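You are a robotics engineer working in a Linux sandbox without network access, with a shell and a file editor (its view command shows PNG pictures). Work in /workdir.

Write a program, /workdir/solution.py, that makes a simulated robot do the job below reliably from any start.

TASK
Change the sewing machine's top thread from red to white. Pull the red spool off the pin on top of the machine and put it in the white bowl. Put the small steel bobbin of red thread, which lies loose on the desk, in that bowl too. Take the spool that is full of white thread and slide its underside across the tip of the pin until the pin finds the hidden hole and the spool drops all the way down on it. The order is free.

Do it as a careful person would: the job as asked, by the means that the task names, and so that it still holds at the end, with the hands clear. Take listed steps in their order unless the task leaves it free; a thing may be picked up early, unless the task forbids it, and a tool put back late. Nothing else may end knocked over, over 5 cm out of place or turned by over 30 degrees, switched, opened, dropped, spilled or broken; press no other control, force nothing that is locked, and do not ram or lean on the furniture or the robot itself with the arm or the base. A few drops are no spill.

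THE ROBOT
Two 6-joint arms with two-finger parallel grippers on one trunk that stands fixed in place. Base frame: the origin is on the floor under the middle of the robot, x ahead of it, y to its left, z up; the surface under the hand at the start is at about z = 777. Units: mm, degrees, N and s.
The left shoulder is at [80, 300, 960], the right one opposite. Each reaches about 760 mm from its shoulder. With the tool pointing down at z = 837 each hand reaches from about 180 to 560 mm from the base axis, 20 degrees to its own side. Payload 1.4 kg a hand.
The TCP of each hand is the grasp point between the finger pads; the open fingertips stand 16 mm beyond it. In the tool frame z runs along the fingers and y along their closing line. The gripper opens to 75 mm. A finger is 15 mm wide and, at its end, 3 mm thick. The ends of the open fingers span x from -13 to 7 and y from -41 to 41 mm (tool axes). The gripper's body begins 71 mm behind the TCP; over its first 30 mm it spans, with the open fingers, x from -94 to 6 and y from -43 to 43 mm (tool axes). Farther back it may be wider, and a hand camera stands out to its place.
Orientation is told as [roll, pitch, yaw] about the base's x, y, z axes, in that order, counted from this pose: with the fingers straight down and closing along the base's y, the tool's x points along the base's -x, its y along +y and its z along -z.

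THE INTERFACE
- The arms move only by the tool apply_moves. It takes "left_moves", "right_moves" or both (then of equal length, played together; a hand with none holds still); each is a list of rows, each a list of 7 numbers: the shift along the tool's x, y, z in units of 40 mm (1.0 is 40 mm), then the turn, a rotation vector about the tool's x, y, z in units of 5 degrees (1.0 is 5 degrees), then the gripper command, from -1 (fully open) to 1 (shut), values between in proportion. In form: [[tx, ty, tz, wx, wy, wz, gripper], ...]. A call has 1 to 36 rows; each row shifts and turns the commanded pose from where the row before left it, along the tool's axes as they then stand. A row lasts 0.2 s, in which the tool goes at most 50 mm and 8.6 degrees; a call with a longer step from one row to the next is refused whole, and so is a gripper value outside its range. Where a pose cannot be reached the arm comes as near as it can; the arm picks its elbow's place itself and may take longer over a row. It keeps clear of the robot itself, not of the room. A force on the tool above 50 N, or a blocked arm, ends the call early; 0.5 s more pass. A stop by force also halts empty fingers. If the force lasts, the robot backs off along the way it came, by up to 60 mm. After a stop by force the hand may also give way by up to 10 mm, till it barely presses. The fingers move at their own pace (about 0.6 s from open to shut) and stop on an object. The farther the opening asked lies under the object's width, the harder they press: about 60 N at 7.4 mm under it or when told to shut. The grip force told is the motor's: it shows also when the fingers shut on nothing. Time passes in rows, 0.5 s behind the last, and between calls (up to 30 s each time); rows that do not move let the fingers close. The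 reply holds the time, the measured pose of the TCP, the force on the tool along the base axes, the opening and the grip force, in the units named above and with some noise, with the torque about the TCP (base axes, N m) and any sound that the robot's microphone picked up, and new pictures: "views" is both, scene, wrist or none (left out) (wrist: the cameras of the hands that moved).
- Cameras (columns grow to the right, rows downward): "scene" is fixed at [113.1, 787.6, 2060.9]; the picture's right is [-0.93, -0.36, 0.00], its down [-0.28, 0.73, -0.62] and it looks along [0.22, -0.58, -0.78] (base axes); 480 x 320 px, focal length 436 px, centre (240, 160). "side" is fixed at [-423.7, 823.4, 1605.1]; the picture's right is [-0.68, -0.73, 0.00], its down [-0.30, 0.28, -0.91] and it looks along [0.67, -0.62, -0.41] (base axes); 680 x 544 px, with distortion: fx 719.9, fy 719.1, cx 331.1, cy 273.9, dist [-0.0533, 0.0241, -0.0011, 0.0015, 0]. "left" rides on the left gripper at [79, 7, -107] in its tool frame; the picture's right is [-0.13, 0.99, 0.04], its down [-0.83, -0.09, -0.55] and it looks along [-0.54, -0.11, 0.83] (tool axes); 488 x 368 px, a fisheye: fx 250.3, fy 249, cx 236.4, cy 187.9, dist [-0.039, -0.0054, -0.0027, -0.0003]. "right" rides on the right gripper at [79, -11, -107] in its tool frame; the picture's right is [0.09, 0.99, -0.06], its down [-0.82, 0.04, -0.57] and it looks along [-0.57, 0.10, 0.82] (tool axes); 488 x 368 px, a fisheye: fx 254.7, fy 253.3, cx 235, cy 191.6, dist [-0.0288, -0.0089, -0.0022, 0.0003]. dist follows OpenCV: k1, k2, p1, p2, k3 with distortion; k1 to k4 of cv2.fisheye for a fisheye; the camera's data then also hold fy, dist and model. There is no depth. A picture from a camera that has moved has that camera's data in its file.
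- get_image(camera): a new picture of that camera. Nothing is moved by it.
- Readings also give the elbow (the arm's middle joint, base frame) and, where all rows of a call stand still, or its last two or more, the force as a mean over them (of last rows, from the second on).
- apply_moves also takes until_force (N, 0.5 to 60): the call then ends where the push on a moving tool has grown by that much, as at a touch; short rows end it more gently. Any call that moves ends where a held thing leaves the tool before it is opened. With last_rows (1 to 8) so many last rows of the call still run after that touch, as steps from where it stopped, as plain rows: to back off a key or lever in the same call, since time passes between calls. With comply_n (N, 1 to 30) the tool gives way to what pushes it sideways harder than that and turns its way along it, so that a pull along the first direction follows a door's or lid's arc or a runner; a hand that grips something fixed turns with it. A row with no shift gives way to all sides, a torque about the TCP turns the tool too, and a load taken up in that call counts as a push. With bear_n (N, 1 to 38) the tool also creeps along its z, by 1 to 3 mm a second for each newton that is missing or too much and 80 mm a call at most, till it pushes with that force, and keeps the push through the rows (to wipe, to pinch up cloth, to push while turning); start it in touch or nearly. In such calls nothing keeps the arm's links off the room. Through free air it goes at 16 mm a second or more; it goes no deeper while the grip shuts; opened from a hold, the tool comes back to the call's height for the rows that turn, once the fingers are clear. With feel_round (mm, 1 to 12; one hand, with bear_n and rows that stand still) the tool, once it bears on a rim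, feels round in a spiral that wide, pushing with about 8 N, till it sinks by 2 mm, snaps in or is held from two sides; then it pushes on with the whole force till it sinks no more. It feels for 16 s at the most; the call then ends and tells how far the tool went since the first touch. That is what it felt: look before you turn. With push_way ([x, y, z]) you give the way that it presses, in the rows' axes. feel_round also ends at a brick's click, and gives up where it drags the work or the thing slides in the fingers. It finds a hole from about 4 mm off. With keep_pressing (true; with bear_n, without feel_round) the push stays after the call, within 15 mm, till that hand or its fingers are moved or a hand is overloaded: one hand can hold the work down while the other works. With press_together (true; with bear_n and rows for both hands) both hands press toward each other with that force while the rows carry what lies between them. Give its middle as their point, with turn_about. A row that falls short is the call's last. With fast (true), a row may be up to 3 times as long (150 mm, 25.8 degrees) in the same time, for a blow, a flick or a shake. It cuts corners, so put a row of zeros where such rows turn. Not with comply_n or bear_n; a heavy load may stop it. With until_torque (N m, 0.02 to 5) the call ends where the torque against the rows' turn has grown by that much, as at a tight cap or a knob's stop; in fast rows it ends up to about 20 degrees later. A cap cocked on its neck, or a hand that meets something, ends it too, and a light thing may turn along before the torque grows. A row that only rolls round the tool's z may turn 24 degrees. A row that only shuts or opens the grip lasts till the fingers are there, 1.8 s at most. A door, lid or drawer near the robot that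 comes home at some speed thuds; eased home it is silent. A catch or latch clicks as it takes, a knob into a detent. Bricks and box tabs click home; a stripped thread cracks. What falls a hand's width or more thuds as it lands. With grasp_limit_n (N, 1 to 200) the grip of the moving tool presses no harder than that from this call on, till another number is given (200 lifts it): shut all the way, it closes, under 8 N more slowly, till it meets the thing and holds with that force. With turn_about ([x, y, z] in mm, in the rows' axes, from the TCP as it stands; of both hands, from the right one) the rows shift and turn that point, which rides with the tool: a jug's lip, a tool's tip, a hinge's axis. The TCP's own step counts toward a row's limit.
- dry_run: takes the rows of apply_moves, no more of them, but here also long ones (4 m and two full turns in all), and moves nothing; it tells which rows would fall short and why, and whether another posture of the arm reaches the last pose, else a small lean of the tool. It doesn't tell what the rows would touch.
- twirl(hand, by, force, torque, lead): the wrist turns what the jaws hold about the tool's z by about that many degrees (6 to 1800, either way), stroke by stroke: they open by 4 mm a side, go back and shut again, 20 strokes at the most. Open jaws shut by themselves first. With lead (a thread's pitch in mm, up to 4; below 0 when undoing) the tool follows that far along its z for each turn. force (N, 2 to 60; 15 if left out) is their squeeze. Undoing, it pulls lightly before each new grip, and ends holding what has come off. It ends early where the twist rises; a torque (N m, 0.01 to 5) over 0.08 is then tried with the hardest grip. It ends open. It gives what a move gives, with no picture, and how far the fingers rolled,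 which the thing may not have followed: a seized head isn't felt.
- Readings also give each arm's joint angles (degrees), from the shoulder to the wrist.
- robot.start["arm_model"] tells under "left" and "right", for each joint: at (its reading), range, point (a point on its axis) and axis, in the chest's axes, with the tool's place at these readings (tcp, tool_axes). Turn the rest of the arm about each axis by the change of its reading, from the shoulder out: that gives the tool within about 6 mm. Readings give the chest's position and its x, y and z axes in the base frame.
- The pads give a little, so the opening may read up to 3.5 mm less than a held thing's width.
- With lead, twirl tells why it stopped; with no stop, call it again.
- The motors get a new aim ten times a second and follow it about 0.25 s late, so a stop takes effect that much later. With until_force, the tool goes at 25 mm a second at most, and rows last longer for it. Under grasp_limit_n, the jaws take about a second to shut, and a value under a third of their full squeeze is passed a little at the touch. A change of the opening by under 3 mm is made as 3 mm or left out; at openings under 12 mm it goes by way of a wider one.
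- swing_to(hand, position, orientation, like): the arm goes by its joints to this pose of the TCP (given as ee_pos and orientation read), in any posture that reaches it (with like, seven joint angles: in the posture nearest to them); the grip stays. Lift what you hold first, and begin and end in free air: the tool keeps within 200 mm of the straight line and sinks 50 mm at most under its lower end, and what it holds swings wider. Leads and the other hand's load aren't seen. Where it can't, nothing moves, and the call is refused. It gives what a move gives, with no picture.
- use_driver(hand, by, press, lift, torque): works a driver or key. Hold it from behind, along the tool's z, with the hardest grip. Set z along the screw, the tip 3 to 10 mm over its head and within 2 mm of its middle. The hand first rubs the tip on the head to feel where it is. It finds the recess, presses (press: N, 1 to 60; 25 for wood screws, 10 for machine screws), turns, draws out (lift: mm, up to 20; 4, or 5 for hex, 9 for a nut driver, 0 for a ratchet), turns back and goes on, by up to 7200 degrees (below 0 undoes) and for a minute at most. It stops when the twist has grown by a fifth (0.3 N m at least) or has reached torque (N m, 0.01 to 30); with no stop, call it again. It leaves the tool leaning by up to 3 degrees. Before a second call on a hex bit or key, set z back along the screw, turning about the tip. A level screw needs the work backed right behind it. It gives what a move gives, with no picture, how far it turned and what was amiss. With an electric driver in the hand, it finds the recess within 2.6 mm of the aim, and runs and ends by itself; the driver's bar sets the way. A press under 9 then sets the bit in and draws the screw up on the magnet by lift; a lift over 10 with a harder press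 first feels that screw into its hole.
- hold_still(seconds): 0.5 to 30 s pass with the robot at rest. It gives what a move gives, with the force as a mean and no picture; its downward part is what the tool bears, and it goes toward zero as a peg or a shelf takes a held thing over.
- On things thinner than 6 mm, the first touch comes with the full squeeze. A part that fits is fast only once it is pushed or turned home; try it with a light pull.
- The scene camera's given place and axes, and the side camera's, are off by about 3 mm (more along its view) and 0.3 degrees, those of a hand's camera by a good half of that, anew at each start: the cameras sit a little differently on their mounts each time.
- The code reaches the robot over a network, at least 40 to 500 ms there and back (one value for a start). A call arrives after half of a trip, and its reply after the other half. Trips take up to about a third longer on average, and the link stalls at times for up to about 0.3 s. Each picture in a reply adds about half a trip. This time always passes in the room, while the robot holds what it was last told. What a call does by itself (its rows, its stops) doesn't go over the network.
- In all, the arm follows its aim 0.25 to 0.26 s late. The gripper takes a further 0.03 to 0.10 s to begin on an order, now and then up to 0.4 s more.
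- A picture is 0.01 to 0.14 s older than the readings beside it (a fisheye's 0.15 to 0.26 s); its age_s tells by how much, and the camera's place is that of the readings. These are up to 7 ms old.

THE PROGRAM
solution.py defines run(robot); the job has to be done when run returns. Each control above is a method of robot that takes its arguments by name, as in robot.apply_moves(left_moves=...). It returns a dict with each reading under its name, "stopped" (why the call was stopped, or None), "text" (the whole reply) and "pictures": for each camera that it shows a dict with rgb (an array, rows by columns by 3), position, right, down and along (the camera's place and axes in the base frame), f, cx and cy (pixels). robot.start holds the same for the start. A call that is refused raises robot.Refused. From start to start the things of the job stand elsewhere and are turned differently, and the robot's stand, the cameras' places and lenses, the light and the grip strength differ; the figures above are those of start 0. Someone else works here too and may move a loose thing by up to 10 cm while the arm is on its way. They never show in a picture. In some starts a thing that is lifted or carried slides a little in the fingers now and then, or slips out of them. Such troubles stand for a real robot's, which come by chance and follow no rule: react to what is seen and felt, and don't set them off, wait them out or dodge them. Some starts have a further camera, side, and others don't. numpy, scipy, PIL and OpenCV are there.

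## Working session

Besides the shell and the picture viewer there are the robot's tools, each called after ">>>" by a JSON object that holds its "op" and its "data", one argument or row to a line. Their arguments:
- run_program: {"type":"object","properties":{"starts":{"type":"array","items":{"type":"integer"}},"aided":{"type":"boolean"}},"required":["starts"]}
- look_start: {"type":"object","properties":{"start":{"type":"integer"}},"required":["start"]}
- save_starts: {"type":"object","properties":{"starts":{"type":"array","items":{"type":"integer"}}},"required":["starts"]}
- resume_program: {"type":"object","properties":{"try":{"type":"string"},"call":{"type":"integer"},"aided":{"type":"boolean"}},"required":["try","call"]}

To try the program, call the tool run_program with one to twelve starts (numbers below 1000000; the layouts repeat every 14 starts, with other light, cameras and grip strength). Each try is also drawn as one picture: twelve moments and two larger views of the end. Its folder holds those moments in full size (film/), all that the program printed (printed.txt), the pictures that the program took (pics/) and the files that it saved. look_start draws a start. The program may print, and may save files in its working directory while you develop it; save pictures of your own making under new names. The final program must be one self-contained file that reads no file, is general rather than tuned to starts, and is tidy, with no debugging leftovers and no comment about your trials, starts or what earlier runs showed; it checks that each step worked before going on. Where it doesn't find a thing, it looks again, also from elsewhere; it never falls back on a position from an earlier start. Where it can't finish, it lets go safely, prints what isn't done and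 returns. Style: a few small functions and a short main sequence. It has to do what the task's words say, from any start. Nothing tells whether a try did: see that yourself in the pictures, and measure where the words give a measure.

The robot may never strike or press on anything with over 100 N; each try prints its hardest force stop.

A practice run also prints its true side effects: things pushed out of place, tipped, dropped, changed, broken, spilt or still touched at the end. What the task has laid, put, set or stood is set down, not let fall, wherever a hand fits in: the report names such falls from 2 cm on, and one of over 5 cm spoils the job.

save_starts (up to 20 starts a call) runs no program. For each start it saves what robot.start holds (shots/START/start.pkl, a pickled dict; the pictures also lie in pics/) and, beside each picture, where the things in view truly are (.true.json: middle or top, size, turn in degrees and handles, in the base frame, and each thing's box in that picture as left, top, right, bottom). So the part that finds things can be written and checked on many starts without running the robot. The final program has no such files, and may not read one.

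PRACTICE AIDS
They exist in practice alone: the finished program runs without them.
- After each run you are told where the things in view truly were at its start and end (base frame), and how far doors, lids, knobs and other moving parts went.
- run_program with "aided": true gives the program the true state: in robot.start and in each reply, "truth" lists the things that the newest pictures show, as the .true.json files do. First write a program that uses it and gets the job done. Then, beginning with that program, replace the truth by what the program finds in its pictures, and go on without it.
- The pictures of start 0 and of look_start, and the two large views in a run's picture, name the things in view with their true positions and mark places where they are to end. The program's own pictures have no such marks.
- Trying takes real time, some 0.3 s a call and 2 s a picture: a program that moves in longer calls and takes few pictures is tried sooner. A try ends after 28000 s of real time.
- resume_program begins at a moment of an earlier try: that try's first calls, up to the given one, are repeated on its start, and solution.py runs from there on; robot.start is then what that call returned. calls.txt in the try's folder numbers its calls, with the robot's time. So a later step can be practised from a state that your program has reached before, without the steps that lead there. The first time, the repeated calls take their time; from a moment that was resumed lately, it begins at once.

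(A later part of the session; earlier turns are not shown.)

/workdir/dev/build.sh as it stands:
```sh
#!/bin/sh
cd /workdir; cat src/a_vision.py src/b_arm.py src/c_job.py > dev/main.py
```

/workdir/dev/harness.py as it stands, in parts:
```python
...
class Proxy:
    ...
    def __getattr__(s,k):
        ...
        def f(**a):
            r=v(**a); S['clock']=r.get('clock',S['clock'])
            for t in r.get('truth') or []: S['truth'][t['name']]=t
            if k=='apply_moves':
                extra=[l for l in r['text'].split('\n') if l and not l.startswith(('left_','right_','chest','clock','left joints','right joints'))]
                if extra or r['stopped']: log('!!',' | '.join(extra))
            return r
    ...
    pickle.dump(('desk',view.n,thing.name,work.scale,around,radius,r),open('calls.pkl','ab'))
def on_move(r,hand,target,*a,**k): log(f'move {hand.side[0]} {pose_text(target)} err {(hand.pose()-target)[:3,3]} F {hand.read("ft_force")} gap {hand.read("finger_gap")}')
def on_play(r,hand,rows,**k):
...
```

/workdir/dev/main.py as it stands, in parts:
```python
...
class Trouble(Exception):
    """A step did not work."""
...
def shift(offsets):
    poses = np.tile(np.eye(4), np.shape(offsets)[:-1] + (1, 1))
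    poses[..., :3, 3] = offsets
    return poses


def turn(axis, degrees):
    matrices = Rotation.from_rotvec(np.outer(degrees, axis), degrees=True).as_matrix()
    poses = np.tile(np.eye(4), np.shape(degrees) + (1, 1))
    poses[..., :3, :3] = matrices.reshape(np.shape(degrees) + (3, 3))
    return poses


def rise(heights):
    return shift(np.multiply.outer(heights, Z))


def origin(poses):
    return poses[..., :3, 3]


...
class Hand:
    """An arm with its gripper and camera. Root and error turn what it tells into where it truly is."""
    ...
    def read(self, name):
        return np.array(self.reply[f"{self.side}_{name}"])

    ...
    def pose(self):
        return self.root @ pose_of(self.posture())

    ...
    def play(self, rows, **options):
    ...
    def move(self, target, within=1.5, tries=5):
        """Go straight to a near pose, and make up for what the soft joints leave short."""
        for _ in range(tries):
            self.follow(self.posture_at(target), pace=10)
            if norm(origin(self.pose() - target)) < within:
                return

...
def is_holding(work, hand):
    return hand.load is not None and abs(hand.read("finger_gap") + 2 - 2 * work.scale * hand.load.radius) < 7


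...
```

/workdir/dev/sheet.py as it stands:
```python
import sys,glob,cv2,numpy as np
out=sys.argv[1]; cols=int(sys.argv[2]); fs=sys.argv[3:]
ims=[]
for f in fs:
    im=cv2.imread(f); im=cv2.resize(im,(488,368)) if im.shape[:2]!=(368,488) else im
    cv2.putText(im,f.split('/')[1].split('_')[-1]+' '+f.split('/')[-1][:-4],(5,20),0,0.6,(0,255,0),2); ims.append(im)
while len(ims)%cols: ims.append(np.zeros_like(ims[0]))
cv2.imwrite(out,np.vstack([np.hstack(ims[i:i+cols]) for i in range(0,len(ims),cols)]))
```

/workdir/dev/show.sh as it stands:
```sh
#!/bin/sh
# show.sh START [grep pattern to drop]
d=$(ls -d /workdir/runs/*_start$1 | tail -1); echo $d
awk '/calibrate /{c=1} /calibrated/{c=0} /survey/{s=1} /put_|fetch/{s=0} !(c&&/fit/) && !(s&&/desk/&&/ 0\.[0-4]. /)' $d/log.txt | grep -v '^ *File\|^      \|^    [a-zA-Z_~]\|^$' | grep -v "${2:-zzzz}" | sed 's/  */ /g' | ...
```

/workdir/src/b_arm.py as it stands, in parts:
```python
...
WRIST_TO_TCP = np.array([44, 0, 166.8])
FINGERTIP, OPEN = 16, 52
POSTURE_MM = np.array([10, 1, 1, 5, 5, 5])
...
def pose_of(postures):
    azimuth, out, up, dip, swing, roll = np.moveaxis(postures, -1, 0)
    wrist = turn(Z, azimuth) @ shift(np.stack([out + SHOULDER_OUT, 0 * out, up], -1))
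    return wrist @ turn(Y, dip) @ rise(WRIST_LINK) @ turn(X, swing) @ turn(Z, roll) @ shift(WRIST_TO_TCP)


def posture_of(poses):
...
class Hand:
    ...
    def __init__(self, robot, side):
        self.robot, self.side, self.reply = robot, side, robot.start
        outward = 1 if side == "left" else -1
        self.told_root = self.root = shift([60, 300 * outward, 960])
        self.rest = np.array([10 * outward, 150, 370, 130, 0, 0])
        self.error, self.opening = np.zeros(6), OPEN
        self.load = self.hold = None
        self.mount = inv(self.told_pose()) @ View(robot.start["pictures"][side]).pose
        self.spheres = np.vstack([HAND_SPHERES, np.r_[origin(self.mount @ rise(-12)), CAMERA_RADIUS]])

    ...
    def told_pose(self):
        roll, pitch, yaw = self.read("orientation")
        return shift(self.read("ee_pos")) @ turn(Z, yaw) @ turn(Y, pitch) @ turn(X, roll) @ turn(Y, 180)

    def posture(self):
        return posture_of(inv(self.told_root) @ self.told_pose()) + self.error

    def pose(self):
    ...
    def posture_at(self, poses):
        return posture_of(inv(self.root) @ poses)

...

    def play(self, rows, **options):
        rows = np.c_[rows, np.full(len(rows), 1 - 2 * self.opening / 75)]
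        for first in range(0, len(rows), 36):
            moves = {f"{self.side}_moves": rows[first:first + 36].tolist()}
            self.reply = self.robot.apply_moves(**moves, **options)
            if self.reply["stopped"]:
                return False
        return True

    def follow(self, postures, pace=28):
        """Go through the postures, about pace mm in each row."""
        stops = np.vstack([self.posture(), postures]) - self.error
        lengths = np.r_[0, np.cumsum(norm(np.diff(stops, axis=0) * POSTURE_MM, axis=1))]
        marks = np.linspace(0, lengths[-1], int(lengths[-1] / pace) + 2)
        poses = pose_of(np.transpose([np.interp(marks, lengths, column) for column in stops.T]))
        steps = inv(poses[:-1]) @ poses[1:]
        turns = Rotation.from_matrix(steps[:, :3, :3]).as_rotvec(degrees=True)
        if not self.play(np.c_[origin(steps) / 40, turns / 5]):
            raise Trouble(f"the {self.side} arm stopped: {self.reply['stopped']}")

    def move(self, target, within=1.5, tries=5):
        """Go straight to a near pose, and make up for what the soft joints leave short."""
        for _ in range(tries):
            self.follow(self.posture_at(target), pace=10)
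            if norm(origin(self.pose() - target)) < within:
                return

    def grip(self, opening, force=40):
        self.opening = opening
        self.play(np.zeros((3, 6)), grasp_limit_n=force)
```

>>> {"op": "run_program", "data": {
  "starts": [3,0],
  "aided": true
}}

```text
start 3: the program ran to its end; ended at 317 s after 139 calls; force stops 0; side effects: none; picture: runs/012_start3/film.png
truly, at the start (base frame, mm): red thread spool middle [530.0, -67.0, 988.0], turned -5.0 degrees; button bowl middle [399.0, -346.0, 719.0], turned -14.0 degrees; red bobbin middle [322.0, -146.0, 705.0], turned 58.0 degrees; white thread spool middle [356.0, 50.0, 723.0], turned -52.0 degrees; spool pin top [530.0, -67.0, 965.0], turned -5.0 degrees; reverse button middle [488.0, 177.0, 895.0], slid to -0.0 (shut 0.0, open 3.0); start button middle [488.0, 177.0, 858.0], slid to -0.0 (shut 0.0, open 3.0); bobbin cover middle [480.0, 175.0, 768.0], slid to 0.0 (shut 0.0, open 30.0); hand wheel middle [513.0, -148.0, 912.0], turned to 0.0 degrees (shut 0.0, open 360.0); needle bar middle [546.0, 168.0, 829.0], slid to 0.1 (shut 0.0, open 26.0); soft tape measure middle [303.0, 290.0, 700.0], its own corners [[247.0, -405.0, 700.0], [374.0, 983.0, 700.0], [359.0, 984.0, 700.0], [232.0, -404.0, 700.0]], 100% lying open; blue test strip middle [443.0, 399.0, 700.0], its own corners [[368.0, 357.0, 700.0], [516.0, 357.0, 700.0], [518.0, 440.0, 700.0], [369.0, 440.0, 700.0]], 100% lying open; presser foot middle [558.0, 168.0, 798.0], slid to 7.4 (shut 0.0, open 7.0); stitch pattern dial middle [449.0, -66.0, 897.0], turned to -35.0 degrees (shut -35.0, open 35.0); sewing machine power switch middle [483.0, -133.0, 728.0], slid to 0.0 (shut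 0.0, open 9.0); stitch length dial middle [449.0, -66.0, 825.0], turned to -20.0 degrees (shut -60.0, open 60.0)
truly, at the end (base frame, mm): red thread spool middle [411.0, -342.0, 721.0], turned -92.0 degrees; button bowl middle [400.0, -346.0, 719.0], turned -14.0 degrees; red bobbin middle [379.0, -342.0, 712.0], turned 12.0 degrees; white thread spool middle [531.0, -66.0, 988.0], turned -62.0 degrees; spool pin top [530.0, -67.0, 965.0], turned -5.0 degrees; hand wheel middle [513.0, -148.0, 912.0], turned to 0.0 degrees (shut 0.0, open 360.0); stitch pattern dial middle [449.0, -66.0, 897.0], turned to -35.0 degrees (shut -35.0, open 35.0); bobbin cover middle [480.0, 175.0, 768.0], slid to 0.0 (shut 0.0, open 30.0); stitch length dial middle [449.0, -66.0, 825.0], turned to -20.0 degrees (shut -60.0, open 60.0)
truly, parts that move: reverse button slides from 0 (shut) to 3 (open) mm: -0 at the start, -0 to -0 on the way, -0 at the end; start button slides from 0 (shut) to 3 (open) mm: -0 at the start, -0 to -0 on the way, -0 at the end; bobbin cover slides from 0 (shut) to 30 (open) mm: 0 at the start, 0 to 0 on the way, 0 at the end; hand wheel turns from 0 (shut) to 360 (open) degrees: 0 at the start, 0 to 0 on the way, 0 at the end; needle bar slides from 0 (shut) to 26 (open) mm: 0.1 at the start, 0.1 to 0.1 on the way, 0.1 at the end; presser foot slides from 0 (shut) to 7 (open) mm: 7.4 at the start, 7.4 to 7.4 on the way, 7.4 at the end; stitch pattern dial turns from -35 (shut) to 35 (open) degrees: -35 at the start, -35 to -35 on the way, -35 at the end; sewing machine power switch slides from 0 (shut) to 9 (open) mm: 0 at the start, 0 to 0 on the way, 0 at the end
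[True, True, True]

start 0: the program ran to its end; ended at 894 s after 481 calls; force stops 0; side effects: none; picture: runs/012_start0/film.png
truly, at the start (base frame, mm): red thread spool middle [607.0, 18.0, 1099.0], turned -2.0 degrees; button bowl middle [505.0, -251.0, 799.0], turned -78.0 degrees; red bobbin middle [454.0, -43.0, 783.0], turned 15.0 degrees; white thread spool middle [459.0, 370.0, 803.0], turned 83.0 degrees; spool pin top [607.0, 18.0, 1073.0], turned -2.0 degrees; bobbin cover middle [534.0, 286.0, 853.0], slid to 0.0 (shut 0.0, open 33.0); soft tape measure middle [329.0, 401.0, 778.0], its own corners [[316.0, -379.0, 778.0], [358.0, 1180.0, 778.0], [341.0, 1180.0, 778.0], [299.0, -379.0, 778.0]], 100% lying open; start button middle [543.0, 288.0, 954.0], slid to -0.0 (shut 0.0, open 3.0); reverse button middle [543.0, 288.0, 995.0], slid to -0.0 (shut 0.0, open 3.0); needle bar middle [608.0, 282.0, 921.0], slid to 0.1 (shut 0.0, open 29.0); presser foot middle [622.0, 283.0, 887.0], slid to 8.3 (shut 0.0, open 8.0); presser foot lever middle [623.0, 205.0, 957.0], turned to 38.0 degrees (shut 0.0, open 38.0); blue test strip middle [477.0, 533.0, 778.0], its own corners [[396.0, 480.0, 778.0], [562.0, 491.0, 778.0], [558.0, 584.0, 778.0], [392.0, 573.0, 778.0]], 100% lying open; sewing machine middle [600.0, 144.0, 951.0], turned -92.0 degrees; speed slider middle [502.0, 42.0, 824.0], slid to 0.0 (shut 0.0, open 42.0); sewing machine power switch middle [560.0, -59.0, 808.0], slid to 0.0 (shut 0.0, open 10.0)
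truly, at the end (base frame, mm): red thread spool middle [516.0, -253.0, 801.0], turned -90.0 degrees; button bowl middle [505.0, -251.0, 799.0], turned -78.0 degrees; red bobbin middle [483.0, -241.0, 791.0], turned 150.0 degrees; white thread spool middle [396.0, 83.0, 790.0], turned -137.0 degrees; spool pin top [607.0, 18.0, 1073.0], turned -2.0 degrees; reverse button middle [543.0, 288.0, 995.0], slid to -0.0 (shut 0.0, open 3.0); start button middle [543.0, 288.0, 954.0], slid to -0.0 (shut 0.0, open 3.0); needle bar middle [608.0, 282.0, 921.0], slid to 0.1 (shut 0.0, open 29.0); bobbin cover middle [534.0, 286.0, 853.0], slid to 0.0 (shut 0.0, open 33.0); presser foot middle [622.0, 283.0, 887.0], slid to 8.3 (shut 0.0, open 8.0); soft tape measure middle [329.0, 401.0, 778.0], its own corners [[316.0, -379.0, 778.0], [358.0, 1180.0, 778.0], [341.0, 1180.0, 778.0], [299.0, -379.0, 778.0]], 100% lying open; sewing machine middle [600.0, 144.0, 951.0], turned -92.0 degrees; stitch pattern dial middle [517.0, 14.0, 998.0], turned to -35.0 degrees (shut -35.0, open 35.0); hand wheel middle [595.0, -73.0, 1014.0], turned to 0.0 degrees (shut 0.0, open 360.0); blue test strip middle [477.0, 533.0, 778.0], its own corners [[396.0, 480.0, 778.0], [562.0, 491.0, 778.0], [558.0, 584.0, 778.0], [392.0, 573.0, 778.0]], 100% lying open; stitch length dial middle [517.0, 14.0, 917.0], turned to -20.0 degrees (shut -60.0, open 60.0)
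truly, parts that move: bobbin cover slides from 0 (shut) to 33 (open) mm: 0 at the start, 0 to 0 on the way, 0 at the end; start button slides from 0 (shut) to 3 (open) mm: -0 at the start, -0 to -0 on the way, -0 at the end; reverse button slides from 0 (shut) to 3 (open) mm: -0 at the start, -0 to -0 on the way, -0 at the end; needle bar slides from 0 (shut) to 29 (open) mm: 0.1 at the start, 0.1 to 0.1 on the way, 0.1 at the end; presser foot slides from 0 (shut) to 8 (open) mm: 8.3 at the start, 8.3 to 8.3 on the way, 8.3 at the end; presser foot lever turns from 0 (shut) to 38 (open) degrees: 38 at the start, 38 to 38 on the way, 38 at the end; speed slider slides from 0 (shut) to 42 (open) mm: 0 at the start, 0 to 0 on the way, 0 at the end; sewing machine power switch slides from 0 (shut) to 10 (open) mm: 0 at the start, 0 to 0 on the way, 0 at the end
Trying again: the bobbin is no longer there
Trying again: no good grip on the white spool
Trying again: the left arm stopped: stopped in row 1 (left hand): the held thing left the tool; the commanded pose is now the measured one
Trying again: no good grip on the white spool
Trying again: no good grip on the white spool
Trying again: the left arm stopped: stopped in row 7 (left hand): the held thing left the tool; the commanded pose is now the measured one
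Trying again: the left arm stopped: stopped in row 1 (left hand): the held thing left the tool; the commanded pose is now the measured one
[True, True, False]
```

```bash
cd /workdir; for s in 3 0; do dev/show.sh $s 'grip?\|goal\|let_go\|desk' 300 | tail -17; done
```

```text
 252 move l [353.7 36.7 784. ] tilt 50 hd -33 err [ 0.1 -0.2 -0.8] F [ 3.1 -0.5 -6.2] gap 22.5
 252 fit v32 white spool 0.40 off [-3.3 3. -4.5] turn 15.8 dist 134
 257 fit v33 white spool 0.32 off [ 7.4 -2.5 6.9] turn -8.4 dist 143
 266 move l [ 524.7 -74.8 1034.6] tilt 57 hd -39 err [ 1.3 -0.2 0.6] F [-2.2 0.1 -4.4] gap 22.5
 285 !! the left tool went since the first touch: [2.1, -0.4, -19.5]
 285 felt [530.9 -76.8 990.4] tilt 59 hd -39 [-3.4 1.7 2.5]
 288 move l [524.7 -74.8 992.8] tilt 57 hd -39 err [ 3.8 -3. -1.7] F [ 0.4 -0.7 -1.6] gap 22.5
 289 grip l 36.5 gap 36.6 0.0
 292 move l [ 515.7 -66.6 1034.4] tilt 52 hd -39 err [ 0.3 0. -5. ] F [ 1.5 -1.2 0.4] gap 36.6
 294 grip l 52 gap 51.6 0.0
 304 fit v36 white spool 0.31 off [-2.9 4. 0.2] turn 0.2 dist 180
 304 recover white spool
 306 grip l 52 gap 51.6 0.1
 308 grip r 52 gap 51.9 0.1
 309 move r [ 522.3 -79.2 1071.2] tilt 40 hd 26 err [ 2.7 2.1 -5.3] F [-2. -2.7 -1.4] gap 51.9
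 309 survey
 317 end cpu 54
 847 grip l 0 gap 25.4 35.3
 851 move l [363.7 70.1 843.9] tilt 10 hd -65 err [-0.1 0.7 -0.7] F [ 0.8 -0.5 -2.3] gap 25.4
 851 fit v105 white spool 0.52 off [0.8 0.9 0.9] turn -1.3 dist 134
 855 move l [374.1 72. 848.9] tilt 9 hd -75 err [ 0.8 -0.2 1.2] F [ 5.6 -4.1 -0.4] gap 25.4
 858 move l [374.1 72. 817.9] tilt 9 hd -75 err [-0.8 2.1 -2.6] F [-0.6 0. 1. ] gap 25.4
 861 move l [374.1 72. 786.9] tilt 9 hd -75 err [-1.5 1.2 -4.4] F [ 3. -3.3 0.2] gap 25.4
 862 grip l 39.4 gap 39.4 0.1
 865 move l [371.5 73.4 844.8] tilt 9 hd -75 err [-0.7 0.8 -0.4] F [-1.9 1.9 -2.5] gap 39.4
 867 grip l 52 gap 52.4 0.0
 867 pick white spool
 872 move l [372.2 71.8 843.9] tilt 10 hd -75 err [ 0.9 -0.1 -0.6] F [-4.5 4.4 -1. ] gap 52.4
 875 move l [371.9 73.3 812.9] tilt 10 hd -75 err [ 0.9 -1.4 1.5] F [ 0.5 -1.2 0.8] gap 52.4
 879 move l [372.1 74. 781.9] tilt 10 hd -74 err [-0.4 -0.9 0.2] F [-1.2 -0.3 3.4] gap 52.4
 881 grip l 0 gap 25.4 35.4
 886 !! stopped in row 1 (left hand): the held thing left the tool; the commanded pose is now the measured one
 886 TROUBLE move the left arm stopped: stopped in row 1 (left hand): the held thing left the tool; the commanded pose is now the measured one
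 894 end cpu 168
```

```bash
cd /workdir; dev/show.sh 0 'let_go\|move\|grip l 52\|grip r 52\|recover\|survey' 120 | awk '/put_on_pin/{p=1} p' | grep -v 'desk' | sed -n '1,34p'; grep -B5 'bobbin is no longer' runs/012_start0/log.txt | cut -c1-130; python3 dev/crop.py 012_start3 31 32 33 36;  cp dev/s.png dev/s2.png; python3 dev/sheet.py dev/s.png 3 runs/012_start3/o_03{4,5,6}.png
```

```text
 301 put_on_pin white spool
 301 fetch white spool
 301 grip? 0.06 l [448. 367.4 803.2] tilt 60 hd 11
 301 grip? 0.54 l [448.5 367.5 803.9] tilt 50 hd 11
 301 pick white spool
 301 grip? 0.54 l [448.5 367.5 803.9] tilt 50 hd 11
 318 grip? 0.67 l [452.3 366.4 801. ] tilt 50 hd 14
 321 grip? 0.65 l [452.6 363.9 800.3] tilt 50 hd 17
 328 grip l 0 gap 25.4 36.0
 331 fit v43 white spool 0.37 off [ 2.6 -0.5 -10. ] turn 5.1 dist 141
 331 goal 0.00 [ 603.4 14.7 1109.3] tilt 55 hd 17
 331 goal 0.47 [374.6 63.7 800. ] tilt 26 hd -68
 341 goal 0.91 [374.6 63.7 800. ] tilt 26 hd -68
 342 goal 0.92 [374.6 63.7 800. ] tilt 26 hd -68
 347 grip l 39.1 gap 38.9 0.1
 352 grip? 0.83 l [372.5 89. 789.8] tilt 15 hd -76
 352 pick white spool
 352 grip? 0.83 l [372.5 89. 789.8] tilt 15 hd -76
 358 grip? 1.15 l [373.5 88.5 781.9] tilt 15 hd -76
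 362 grip? 1.14 l [373.6 88.3 781.8] tilt 15 hd -76
 365 grip? 1.15 l [373.5 88.5 781.8] tilt 15 hd -76
 372 grip l 0 gap 25.4 35.7
 375 fit v48 white spool 0.52 off [ 5.6 1.7 -2. ] turn 6.8 dist 140
 375 goal 0.00 [ 601.8 13.9 1081.8] tilt 68 hd 177
 375 goal 0.79 [372.7 72.6 790.5] tilt 22 hd -90
 380 goal 1.22 [372.7 72.6 790.5] tilt 22 hd -90
 382 goal 1.21 [372.7 72.6 790.5] tilt 22 hd -90
 386 grip l 39.4 gap 39.4 0.1
 391 grip? 1.24 l [372.2 75.7 787.3] tilt 20 hd -89
 391 pick white spool
 391 grip? 1.24 l [372.2 75.7 787.3] tilt 20 hd -89
 395 grip? 1.22 l [372.6 75.9 785.4] tilt 20 hd -89
 399 grip? 1.09 l [371.4 75.3 783. ] tilt 20 hd -88
 406 grip l 0 gap 25.4 34.9
  152    grip r 52 gap 52.4 0.1
  152   desk v24 bowl 0.69 [ 504.  -253.8  789.1] tilt 0 hd 3 off [ 0.  -0.7] dz 0.7
  152   desk v24 bowl 0.69 [ 504.  -253.7  789.2] tilt 0 hd -13 off [-0.  -0.7] dz 0.8
  152   desk v24 bobbin 0.16 [ 500.3 -243.   781.8] tilt 90 hd 6 off [-9.  -5.7] dz 4.3
  152   desk v24 bobbin 0.42 [ 640.6 -102.3  780.7] tilt 90 hd 175 off [131.2 135. ] dz 3.2
  152   TROUBLE put_in_bowl the bobbin is no longer there
```

View /workdir/dev/s2.png

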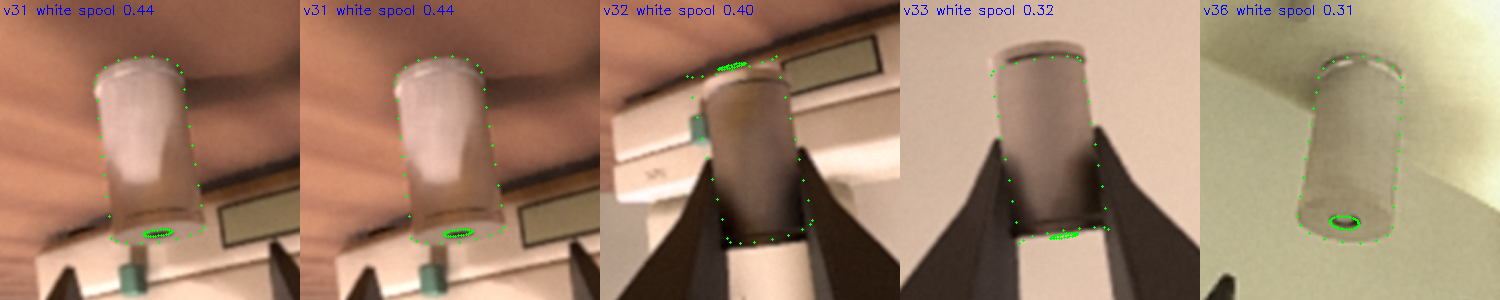

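View /workdir/dev/s.png

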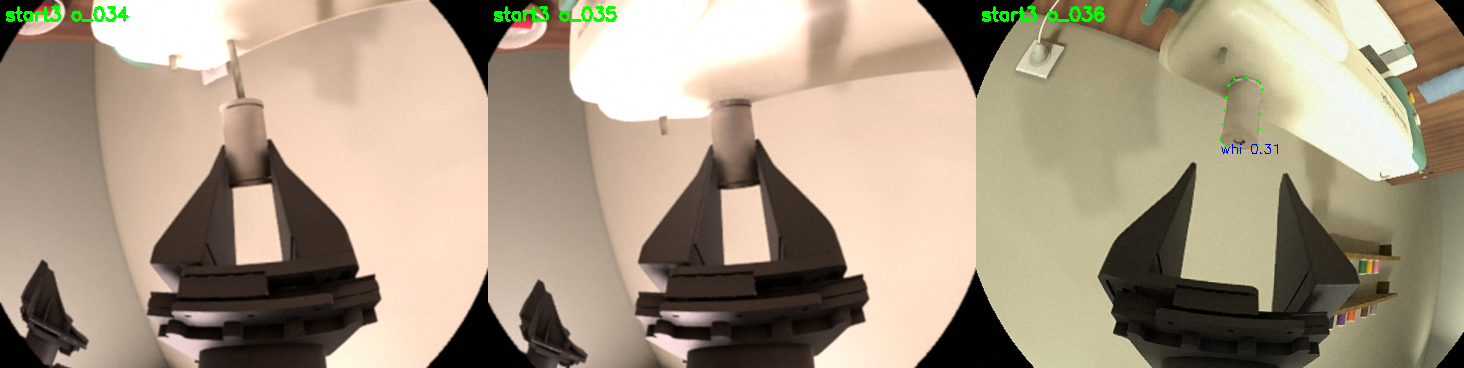

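```bash
cd /workdir; python3 dev/sheet.py dev/s.png 3 runs/012_start0/o_02{4,5}.png runs/012_start3/o_024.png; grep -n 'feel_round' runs/012_start3/calls.txt | cut -c1-200; tail -16 runs/012_start3/calls.txt | cut -c1-110; grep 'calibrated left' runs/012_start3/log.txt;  dev/show.sh 0 | grep -A3 'held thing left' | grep -v TROUBLE | cut -c1-100 | head -20
```

```text
124 285.2 s get_image
125 286.6 s apply_moves
126 287.6 s apply_moves
127 289.1 s apply_moves
128 291.3 s apply_moves
129 292.5 s apply_moves
130 294.1 s apply_moves
131 299.8 s apply_moves
132 304.5 s apply_moves
133 304.7 s get_image
134 306.3 s apply_moves
135 307.7 s apply_moves
136 309.3 s apply_moves
137 313.7 s apply_moves
138 315.2 s apply_moves
139 316.6 s apply_moves
   47  calibrated left [ 0.3 -0.4 -1.9] spool [533.1 -65.4 988.2] scale 0.930
 512 !! stopped in row 1 (left hand): the held thing left the tool; the commanded pose is now the me
 512 recover white spool
 514 grip l 52 gap 52.4 0.1
 515 grip r 52 gap 52.4 0.2
--
 786 !! stopped in row 7 (left hand): the held thing left the tool; the commanded pose is now the me
 786 recover white spool
 787 grip l 52 gap 51.8 0.0
 789 grip r 52 gap 52.4 0.0
--
 886 !! stopped in row 1 (left hand): the held thing left the tool; the commanded pose is now the me
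 894 end cpu 168
```

View /workdir/dev/s.png

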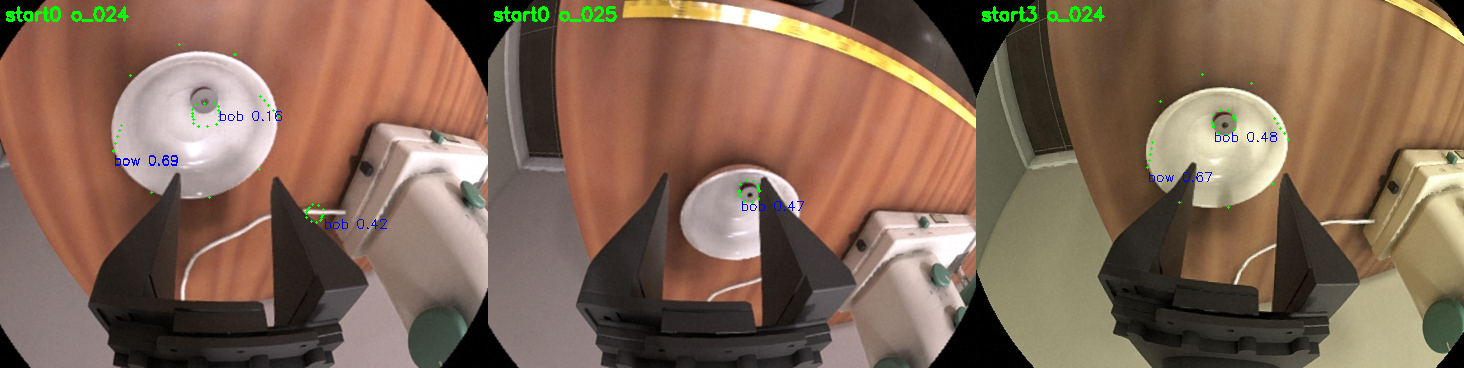

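```bash
cd /workdir; cat > solution.py <<'EOF'
import sys
sys.path.insert(0, '/workdir/dev')
from main import *
np.set_printoptions(precision=1,suppress=True,linewidth=220)
def run(robot):
    h=Hand.__new__(Hand); h.robot,h.side,h.reply=robot,'left',robot.start; h.told_root=h.root=shift([60,300,960]); h.error=np.array([0,0,0,.3,-.4,-1.9]); h.opening=0
    P=h.pose()
    for w,b,offs in ((8,6,[(0,0),(4,0),(0,4),(-4,0),(0,-4),(0,7),(-7,0)]),(12,3,[(4,0),(0,4),(-4,0),(0,-4),(7,0),(0,7),(-7,0),(0,-7)])):
        for o in offs:
            h.move(shift([*o,0])@P,within=1,tries=6); p0=h.pose(); t=h.reply['clock']
            h.play(np.zeros((2,6)),bear_n=b,feel_round=w,push_way=list(-h.pose()[2,:3]))
            ex=[l for l in h.reply['text'].split('\n') if l and not l.startswith(('left_','right_','chest','clock','left joints','right joints'))]
            print(w,b,origin(p0-P),'->',origin(h.pose()-P),'%.0fs'%(h.reply['clock']-t),h.read('ft_force'),h.read('finger_gap'),' '.join(ex).replace('the left tool went since the first touch',''))
            up=h.pose(); up[2,3]=P[2,3]+3; h.move(up,tries=2)
    robot.get_image(camera='left')
EOF
sed -n 119,124p runs/012_start3/calls.txt
```

```text
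119 264.0 s apply_moves
120 265.0 s apply_moves
121 265.9 s apply_moves
122 266.2 s get_image
123 284.9 s apply_moves
124 285.2 s get_image
```

>>> {"op": "resume_program", "data": {
  "try": "012_start3",
  "call": 121
}}

```text
start 3: the program ran to its end; ended at 689 s after 119 calls; force stops 0; side effects: spool white is still touched; picture: runs/013_start3/film.png
truly, at the start (base frame, mm): red thread spool middle [530.0, -67.0, 988.0], turned -5.0 degrees; button bowl middle [399.0, -346.0, 719.0], turned -14.0 degrees; red bobbin middle [322.0, -146.0, 705.0], turned 58.0 degrees; white thread spool middle [356.0, 50.0, 723.0], turned -52.0 degrees; spool pin top [530.0, -67.0, 965.0], turned -5.0 degrees; reverse button middle [488.0, 177.0, 895.0], slid to -0.0 (shut 0.0, open 3.0); start button middle [488.0, 177.0, 858.0], slid to -0.0 (shut 0.0, open 3.0); bobbin cover middle [480.0, 175.0, 768.0], slid to 0.0 (shut 0.0, open 30.0); hand wheel middle [513.0, -148.0, 912.0], turned to 0.0 degrees (shut 0.0, open 360.0); needle bar middle [546.0, 168.0, 829.0], slid to 0.1 (shut 0.0, open 26.0); soft tape measure middle [303.0, 290.0, 700.0], its own corners [[247.0, -405.0, 700.0], [374.0, 983.0, 700.0], [359.0, 984.0, 700.0], [232.0, -404.0, 700.0]], 100% lying open; blue test strip middle [443.0, 399.0, 700.0], its own corners [[368.0, 357.0, 700.0], [516.0, 357.0, 700.0], [518.0, 440.0, 700.0], [369.0, 440.0, 700.0]], 100% lying open; presser foot middle [558.0, 168.0, 798.0], slid to 7.4 (shut 0.0, open 7.0); stitch pattern dial middle [449.0, -66.0, 897.0], turned to -35.0 degrees (shut -35.0, open 35.0); sewing machine power switch middle [483.0, -133.0, 728.0], slid to 0.0 (shut 0.0, open 9.0); stitch length dial middle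 [449.0, -66.0, 825.0], turned to -20.0 degrees (shut -60.0, open 60.0)
truly, at the end (base frame, mm): red thread spool middle [411.0, -342.0, 721.0], turned -92.0 degrees; button bowl middle [400.0, -346.0, 719.0], turned -14.0 degrees; red bobbin middle [379.0, -342.0, 712.0], turned 12.0 degrees; white thread spool middle [529.0, -75.0, 1017.0], turned -61.0 degrees; spool pin top [485.0, -72.0, 965.0], turned -15.0 degrees; hand wheel middle [455.0, -149.0, 912.0], turned to -0.0 degrees (shut 0.0, open 360.0); stitch pattern dial middle [405.0, -57.0, 897.0], turned to -35.0 degrees (shut -35.0, open 35.0); sewing machine middle [504.0, 38.0, 856.0], turned -105.0 degrees; stitch length dial middle [405.0, -57.0, 825.0], turned to -20.0 degrees (shut -60.0, open 60.0); sewing machine power switch middle [427.0, -129.0, 728.0], slid to 0.0 (shut 0.0, open 9.0); bobbin cover middle [476.0, 176.0, 768.0], slid to 0.0 (shut 0.0, open 30.0); sewing machine cord middle [600.0, -282.0, 740.0]; sewing machine plug middle [780.0, -361.0, 812.0], turned -95.0 degrees
truly, parts that move: reverse button slides from 0 (shut) to 3 (open) mm: -0 at the start, -0 to -0 on the way, -0 at the end; start button slides from 0 (shut) to 3 (open) mm: -0 at the start, -0 to -0 on the way, -0 at the end; bobbin cover slides from 0 (shut) to 30 (open) mm: 0 at the start, 0 to 0 on the way, 0 at the end; hand wheel turns from 0 (shut) to 360 (open) degrees: 0 at the start, 0 to 0 on the way, -0 at the end; needle bar slides from 0 (shut) to 26 (open) mm: 0.1 at the start, 0.1 to 0.1 on the way, 0.1 at the end; presser foot slides from 0 (shut) to 7 (open) mm: 7.4 at the start, 7.4 to 7.4 on the way, 7.4 at the end; stitch pattern dial turns from -35 (shut) to 35 (open) degrees: -35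 at the start, -35 to -35 on the way, -35 at the end; sewing machine power switch slides from 0 (shut) to 9 (open) mm: 0 at the start, 0 to 0 on the way, 0 at the end
8 6 [-0.1 -0.1  0.2] -> [  5.3  -2.  -44.8] 19s [-5.1  2.8  2.3] 22.5 : [2.4, -0.8, -19.5]
8 6 [ 4.4 -1.3  2. ] -> [  4.1  -1.3 -38. ] 20s [-2.3  0.2  3.9] 22.5 : [-1.5, -0.4, -38.4]
8 6 [1.2 2.8 2.3] -> [ 1.7 -2.5 -0.7] 18s [ 3.4 -1.4  7.5] 22.5 : [-2.7, 0.2, -0.5]
8 6 [-6.1  0.6  4.8] -> [-3.5 -9.3 -1.3] 19s [2.1 0.1 7.8] 22.5 : [-2.5, 0.0, -0.5]
8 6 [-0.6 -4.6 -0.6] -> [  6.8  -1.5 -43.7] 19s [ 0.3 -0.8  0.7] 22.8 : [6.6, 4.9, -45.9] stopped in row 2 (left hand): it sank and bears again, or is held from two sides; the commanded pose is now the measured one
8 6 [-1.3  9.5  2. ] -> [-0.2  1.5 -2.4] 19s [ 2.3 -0.2  7.1] 22.5 : [-2.4, -0.1, -1.4]
8 6 [-7.2 -0.2  0.2] -> [-8.3 -2.6 -1.5] 17s [ 5.6 -2.4 11.7] 22.5 : [-0.5, -1.6, -0.6]
12 3 [  5.6  -1.  -34.9] -> [  6.9  -1.2 -46.6] 19s [-5.2  0.8  8.6] 22.5 : [1.5, 0.2, -0.5]
12 3 [1.  7.3 0. ] -> [ 19.3  -6.  -44.1] 24s [ 6.2 -4.6  2.4] 22.5 : [0.5, -1.3, 0.1]
12 3 [-4.3 -0.7 -0.6] -> [  0.3  -5.3 -42.7] 23s [ 2.3 -1.6  3.3] 22.5 : [0.5, 1.0, 0.2]
12 3 [ 0.1 -3.8 -0.5] -> [  7.   -6.3 -47.6] 17s [ 3.6 -1.7  1.9] 22.5 : [2.1, 4.0, -5.0]
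12 3 [ 7.1 -0.5 -0.3] -> [ 16.6  -2.5 -53.6] 8s [-0.5 -0.3 -1.4] 22.5 : [5.8, 0.6, -12.0] stopped in row 2 (left hand): it sank and bears again, or is held from two sides; the commanded pose is now the measured one
12 3 [-0.6  7.7 -1.1] -> [  6.3   4.2 -43.2] 23s [-4.4  3.5  2.5] 22.5 : [0.1, 0.1, 0.1]
12 3 [-6.7 -0.2  0.8] -> [ -7.6   1.5 -43.1] 21s [-1.2  0.2  2.2] 22.5 : [-3.3, 2.6, 0.2]
12 3 [-0.2 -7.   0.1] -> [  3.6  -9.  -39.3] 22s [-3.4  1.8  3.1] 22.5 : [-1.7, 1.5, 4.2]
```

```bash
cd /workdir; awk '{d=$2-p; p=$2; if(d>7&&$1>121) printf "%s(%.0f) ", $1,d}' runs/013_start3/calls.txt; echo; head -3 runs/013_start3/calls.txt; tail -1 runs/013_start3/calls.txt
```

```text
123(19) 132(20) 141(18) 150(19) 159(19) 168(19) 176(17) 185(19) 194(24) 203(23) 209(17) 215(8) 224(23) 231(21) 237(22) 
1 4.1 s apply_moves
2 8.1 s apply_moves
3 8.4 s get_image
240 689.0 s get_image
```

View /workdir/runs/013_start3/film.png

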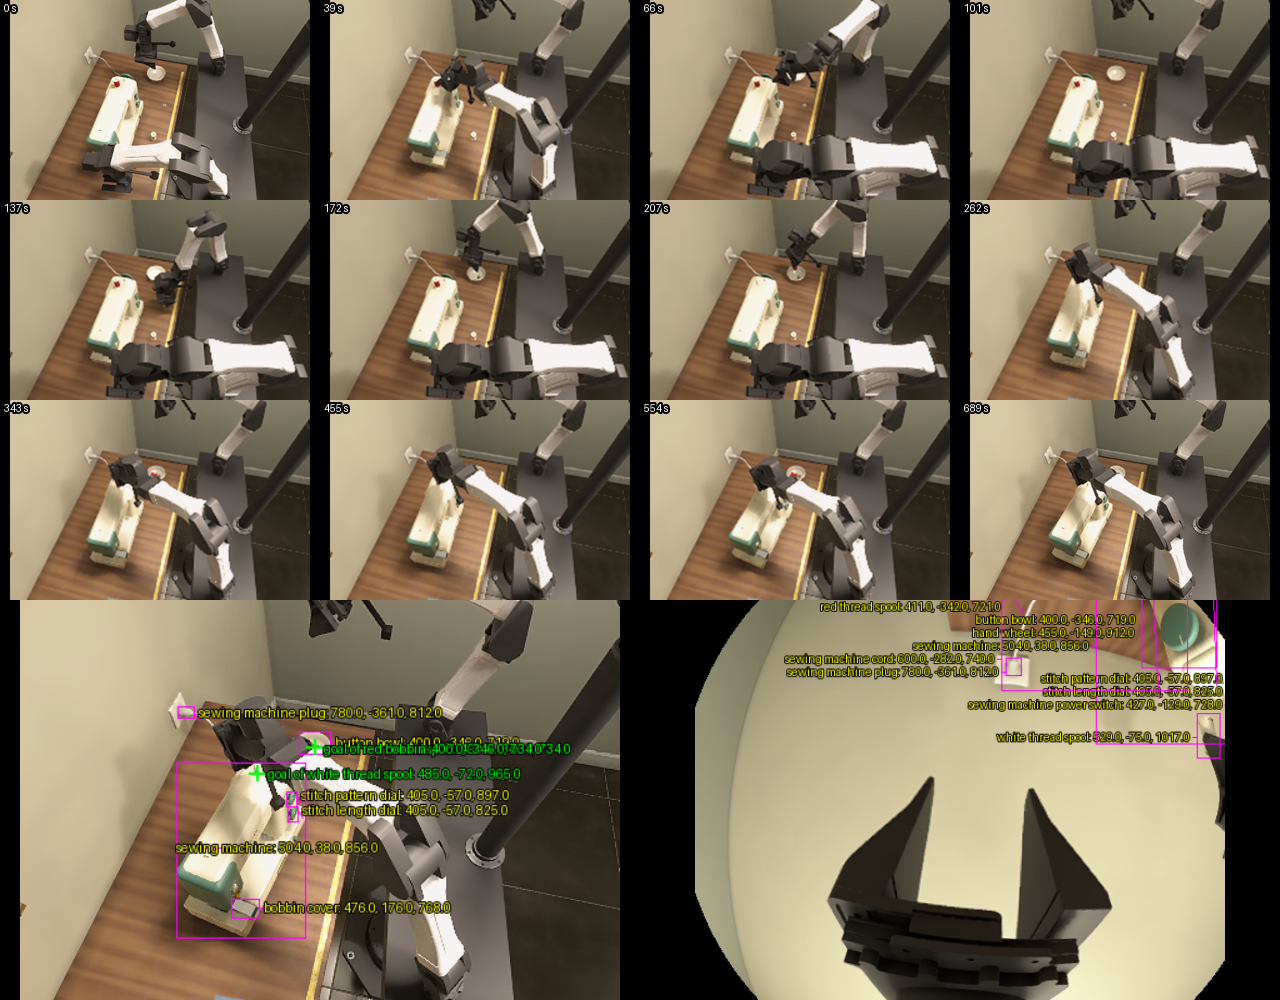

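```bash
cd /workdir; cat > solution.py <<'EOF'
import sys
sys.path.insert(0, '/workdir/dev')
from main import *
np.set_printoptions(precision=1,suppress=True,linewidth=220)
def run(robot):
    h=Hand.__new__(Hand); h.robot,h.side,h.reply=robot,'left',robot.start; h.told_root=h.root=shift([60,300,960]); h.error=np.array([0,0,0,.3,-.4,-1.9]); h.opening=0
    P=shift([8.3,2.6,1.5])@h.pose(); play=h.play
    def show(): print(origin(h.pose()-P),h.read('ft_force'),h.read('joint angles')[[1,3,4]],[l[:150] for l in h.reply['text'].split('\n') if l and not l.startswith(('left_','right_','chest','clock','left joints','right joints'))])
    def p2(*a,**k): r=play(*a,**k); show(); return r
    h.play=p2; show()
    up=h.pose(); up[2,3]=P[2,3]+3; h.move(up,tries=2)
    h.move(shift([4,0,0])@P,within=1,tries=6)
    h.play(np.zeros((2,6)),bear_n=3,feel_round=12,push_way=list(-h.pose()[2,:3]))
    up=h.pose(); up[2,3]=P[2,3]+3; h.move(up,tries=2)
    h.move(shift([0,4,0])@P,within=1,tries=6)
EOF
```

```text
(no output)
```

>>> {"op": "resume_program", "data": {
  "try": "013_start3",
  "call": 176
}}

```text
start 3: the program ran to its end; ended at 494 s after 17 calls; force stops 0; side effects: spool white is still touched; picture: runs/014_start3/film.png
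truly, at the start (base frame, mm): red thread spool middle [530.0, -67.0, 988.0], turned -5.0 degrees; button bowl middle [399.0, -346.0, 719.0], turned -14.0 degrees; red bobbin middle [322.0, -146.0, 705.0], turned 58.0 degrees; white thread spool middle [356.0, 50.0, 723.0], turned -52.0 degrees; spool pin top [530.0, -67.0, 965.0], turned -5.0 degrees; reverse button middle [488.0, 177.0, 895.0], slid to -0.0 (shut 0.0, open 3.0); start button middle [488.0, 177.0, 858.0], slid to -0.0 (shut 0.0, open 3.0); bobbin cover middle [480.0, 175.0, 768.0], slid to 0.0 (shut 0.0, open 30.0); hand wheel middle [513.0, -148.0, 912.0], turned to 0.0 degrees (shut 0.0, open 360.0); needle bar middle [546.0, 168.0, 829.0], slid to 0.1 (shut 0.0, open 26.0); soft tape measure middle [303.0, 290.0, 700.0], its own corners [[247.0, -405.0, 700.0], [374.0, 983.0, 700.0], [359.0, 984.0, 700.0], [232.0, -404.0, 700.0]], 100% lying open; blue test strip middle [443.0, 399.0, 700.0], its own corners [[368.0, 357.0, 700.0], [516.0, 357.0, 700.0], [518.0, 440.0, 700.0], [369.0, 440.0, 700.0]], 100% lying open; presser foot middle [558.0, 168.0, 798.0], slid to 7.4 (shut 0.0, open 7.0); stitch pattern dial middle [449.0, -66.0, 897.0], turned to -35.0 degrees (shut -35.0, open 35.0); sewing machine power switch middle [483.0, -133.0, 728.0], slid to 0.0 (shut 0.0, open 9.0); stitch length dial middle [449.0, -66.0, 825.0], turned to -20.0 degrees (shut -60.0, open 60.0)
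truly, at the end (base frame, mm): red thread spool middle [411.0, -342.0, 721.0], turned -92.0 degrees; button bowl middle [400.0, -346.0, 719.0], turned -14.0 degrees; red bobbin middle [379.0, -342.0, 712.0], turned 12.0 degrees; white thread spool middle [525.0, -62.0, 1034.0], turned -61.0 degrees; spool pin top [530.0, -67.0, 965.0], turned -5.0 degrees; hand wheel middle [513.0, -148.0, 912.0], turned to -0.0 degrees (shut 0.0, open 360.0); stitch pattern dial middle [449.0, -66.0, 897.0], turned to -35.0 degrees (shut -35.0, open 35.0); sewing machine middle [531.0, 45.0, 856.0], turned -95.0 degrees; stitch length dial middle [449.0, -66.0, 825.0], turned to -20.0 degrees (shut -60.0, open 60.0); speed slider middle [437.0, -40.0, 742.0], slid to 0.0 (shut 0.0, open 37.0); sewing machine power switch middle [483.0, -133.0, 728.0], slid to 0.0 (shut 0.0, open 9.0); presser foot middle [558.0, 168.0, 798.0], slid to 7.4 (shut 0.0, open 7.0); bobbin cover middle [480.0, 175.0, 768.0], slid to 0.0 (shut 0.0, open 30.0); sewing machine cord middle [625.0, -288.0, 730.0]
truly, parts that move: reverse button slides from 0 (shut) to 3 (open) mm: -0 at the start, -0 to -0 on the way, -0 at the end; start button slides from 0 (shut) to 3 (open) mm: -0 at the start, -0 to -0 on the way, -0 at the end; bobbin cover slides from 0 (shut) to 30 (open) mm: 0 at the start, 0 to 0 on the way, 0 at the end; hand wheel turns from 0 (shut) to 360 (open) degrees: 0 at the start, 0 to 0 on the way, -0 at the end; needle bar slides from 0 (shut) to 26 (open) mm: 0.1 at the start, 0.1 to 0.1 on the way, 0.1 at the end; presser foot slides from 0 (shut) to 7 (open) mm: 7.4 at the start, 7.4 to 7.4 on the way, 7.4 at the end; stitch pattern dial turns from -35 (shut) to 35 (open) degrees: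 -35 at the start, -35 to -35 on the way, -35 at the end; sewing machine power switch slides from 0 (shut) to 9 (open) mm: 0 at the start, 0 to 0 on the way, 0 at the end
[-8.3 -2.6 -1.5] [ 5.7 -1.9 11.2] [28.8 71.8 20.1] ['the left tool went since the first touch: [-0.5, -1.6, -0.6]']
[-8.6 -2.4 -1.8] [-0.6  3.8  5.1] [28.9 71.5 20.5] []
[-8.7 -2.5 -1.5] [-1.9  3.8  4.9] [29.1 70.9 21.2] []
[-7.  -2.3 -1.2] [-4.3  4.4  6.1] [30.2 68.4 23.6] []
[-4.4  0.  -1.7] [-6.   4.1  7.6] [30.4 68.2 23.6] []
[-1.3 -1.3 -1.4] [-5.9  3.6  9.4] [30.7 68.2 22.7] []
[  4.7  -1.8 -44.4] [0.1 0.  7.1] [34.5 69.7 21. ] []
[  4.7  -1.2 -36. ] [-0.2  0.1 -5.5] [34.1 68.6 22. ] []
[ 3.  -0.2 -1.3] [10.9 -8.   0.7] [31.5 67.  23.1] []
[  5.4  -0.5 -37.6] [-3.3  0.5  2. ] [28.7 83.4  4. ] ['the left tool went since the first touch: [0.3, 0.0, -2.8]']
[  5.8   0.6 -29.1] [-3.3  0.5 -4.6] [30.7 75.4 14.1] []
[  5.6   1.2 -14.6] [ 1.2 -2.1 -3.3] [29.8 74.3 15.1] []
[-0.4  8.5  3.3] [ 3.4 -2.9  1.3] [28.8 70.6 21.5] []
[-0.   8.3  3.3] [-3.6  2.1 -3.4] [28.9 70.5 21.5] []
[-0.4  7.3  3.4] [-1.6  1.9  0.3] [28.9 70.5 21.2] []
[-0.7  5.5  3.6] [-0.3  1.4 -0.2] [29.  70.4 21.2] []
[0.5 3.7 2.6] [-2.7  3.  -0.3] [29.3 70.4 20.6] []
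[-0.4  1.7  1.6] [-9.2  7.4 -4.4] [29.5 70.3 20.6] []
```

```bash
cd /workdir
python3 - <<'EOF'
s=open('src/b_arm.py').read()
i=s.index("    def play(self")
s=s[:i]+'''    def play(self, rows, **options):
        rows = np.c_[rows, np.full(len(rows), 1 - 2 * self.opening / 75)]
        for first in range(0, len(rows), 36):
            moves = {f"{self.side}_moves": rows[first:first + 36].tolist()}
            self.reply = self.robot.apply_moves(**moves, **options)
            if self.reply["stopped"]:
                self.aim = self.told_posture()
                raise Trouble(self.reply["stopped"])

    def follow(self, postures, pace=28):
        """Lead the arm's aim through the postures, about pace mm in each row."""
        stops = np.vstack([self.aim, np.subtract(postures, self.error)])
        lengths = np.r_[0, np.cumsum(norm(np.diff(stops, axis=0) * POSTURE_MM, axis=1))]
        marks = np.linspace(0, lengths[-1], int(lengths[-1] / pace) + 2)
        poses = pose_of(np.transpose([np.interp(marks, lengths, column) for column in stops.T]))
        steps = inv(poses[:-1]) @ poses[1:]
        self.aim = stops[-1]
        self.play(np.c_[origin(steps) / 40, Rotation.from_matrix(steps[:, :3, :3]).as_rotvec(degrees=True) / 5])

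    def move(self, target, within=1.5, corrections=4):
        """Go straight to a near pose, and make up for what the soft joints leave short."""
        self.follow(self.posture_at(target), pace=10)
        for _ in range(corrections):
            if norm(origin(self.pose() - target)) > within:
                self.aim = self.told_posture()
                self.follow(self.posture_at(target), pace=10)

    def grip(self, opening):
        if opening != self.opening:
            self.opening = opening
            self.play(np.zeros((3, 6)), grasp_limit_n=GRIP_FORCE)
'''
s=s.replace('''    def posture(self):
        return posture_of(inv(self.told_root) @ self.told_pose()) + self.error
''','''    def told_posture(self):
        return posture_of(inv(self.told_root) @ self.told_pose())

    def posture(self):
        return self.told_posture() + self.error
''').replace("self.error, self.opening = np.zeros(6), OPEN","self.error, self.aim, self.opening = np.zeros(6), self.told_posture(), OPEN").replace("FINGERTIP, OPEN = 16, 52","FINGERTIP, OPEN, GRIP_FORCE = 16, 52, 50")
open('src/b_arm.py','w').write(s)
EOF
sh dev/build.sh; cat > solution.py <<'EOF'
import sys
sys.path.insert(0, '/workdir/dev')
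from main import *
np.set_printoptions(precision=1,suppress=True,linewidth=220)
def run(robot):
    h=Hand.__new__(Hand); h.robot,h.side,h.reply=robot,'left',robot.start; h.told_root=h.root=shift([60,300,960]); h.error=np.array([0,0,0,.3,-.4,-1.9]); h.opening=0; h.aim=h.told_posture()
    P=shift([4.5,-1.5,-1.5])@h.pose(); foot=inv(P)@rise(-30)@P; A=turn(Z,h.posture()[0])[:3,:3]; f=open('log.txt','w')
    def where(): return origin(h.pose()@foot-P@foot)@A
    for pre,o in ((25,(4,0)),(25,(0,4)),(25,(-4,-3)),(25,(3,-5)),(18,(-4,0)),(18,(0,-4)),(18,(4,4))):
        h.move(rise(30)@P,corrections=0); Q=shift(A@[*o,0])@P
        h.move(rise(8)@Q,corrections=5); print('pre',pre,o,'start',where(),file=f)
        h.move(rise(-pre)@Q,corrections=0); L=[where()]; F=h.read('ft_force')
        for k in range(40):
            if L[-1][2]<-7: break
            u=(5+k/6)*(-1)**k; v=np.interp(k,[0,5,17,33,40],[0,7,-10,13,0])
            h.follow(h.posture_at(shift(A@[u,v,-pre])@Q),pace=6); L.append(where())
        print(F,len(L),' '.join('%.0f,%.0f,%.0f'%tuple(x) for x in L),file=f,flush=True)
        Q=h.pose(); h.move(Q,corrections=0); Q[2,3]=P[2,3]+30; h.move(Q,corrections=0)
EOF
```

```text
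(no output)
```

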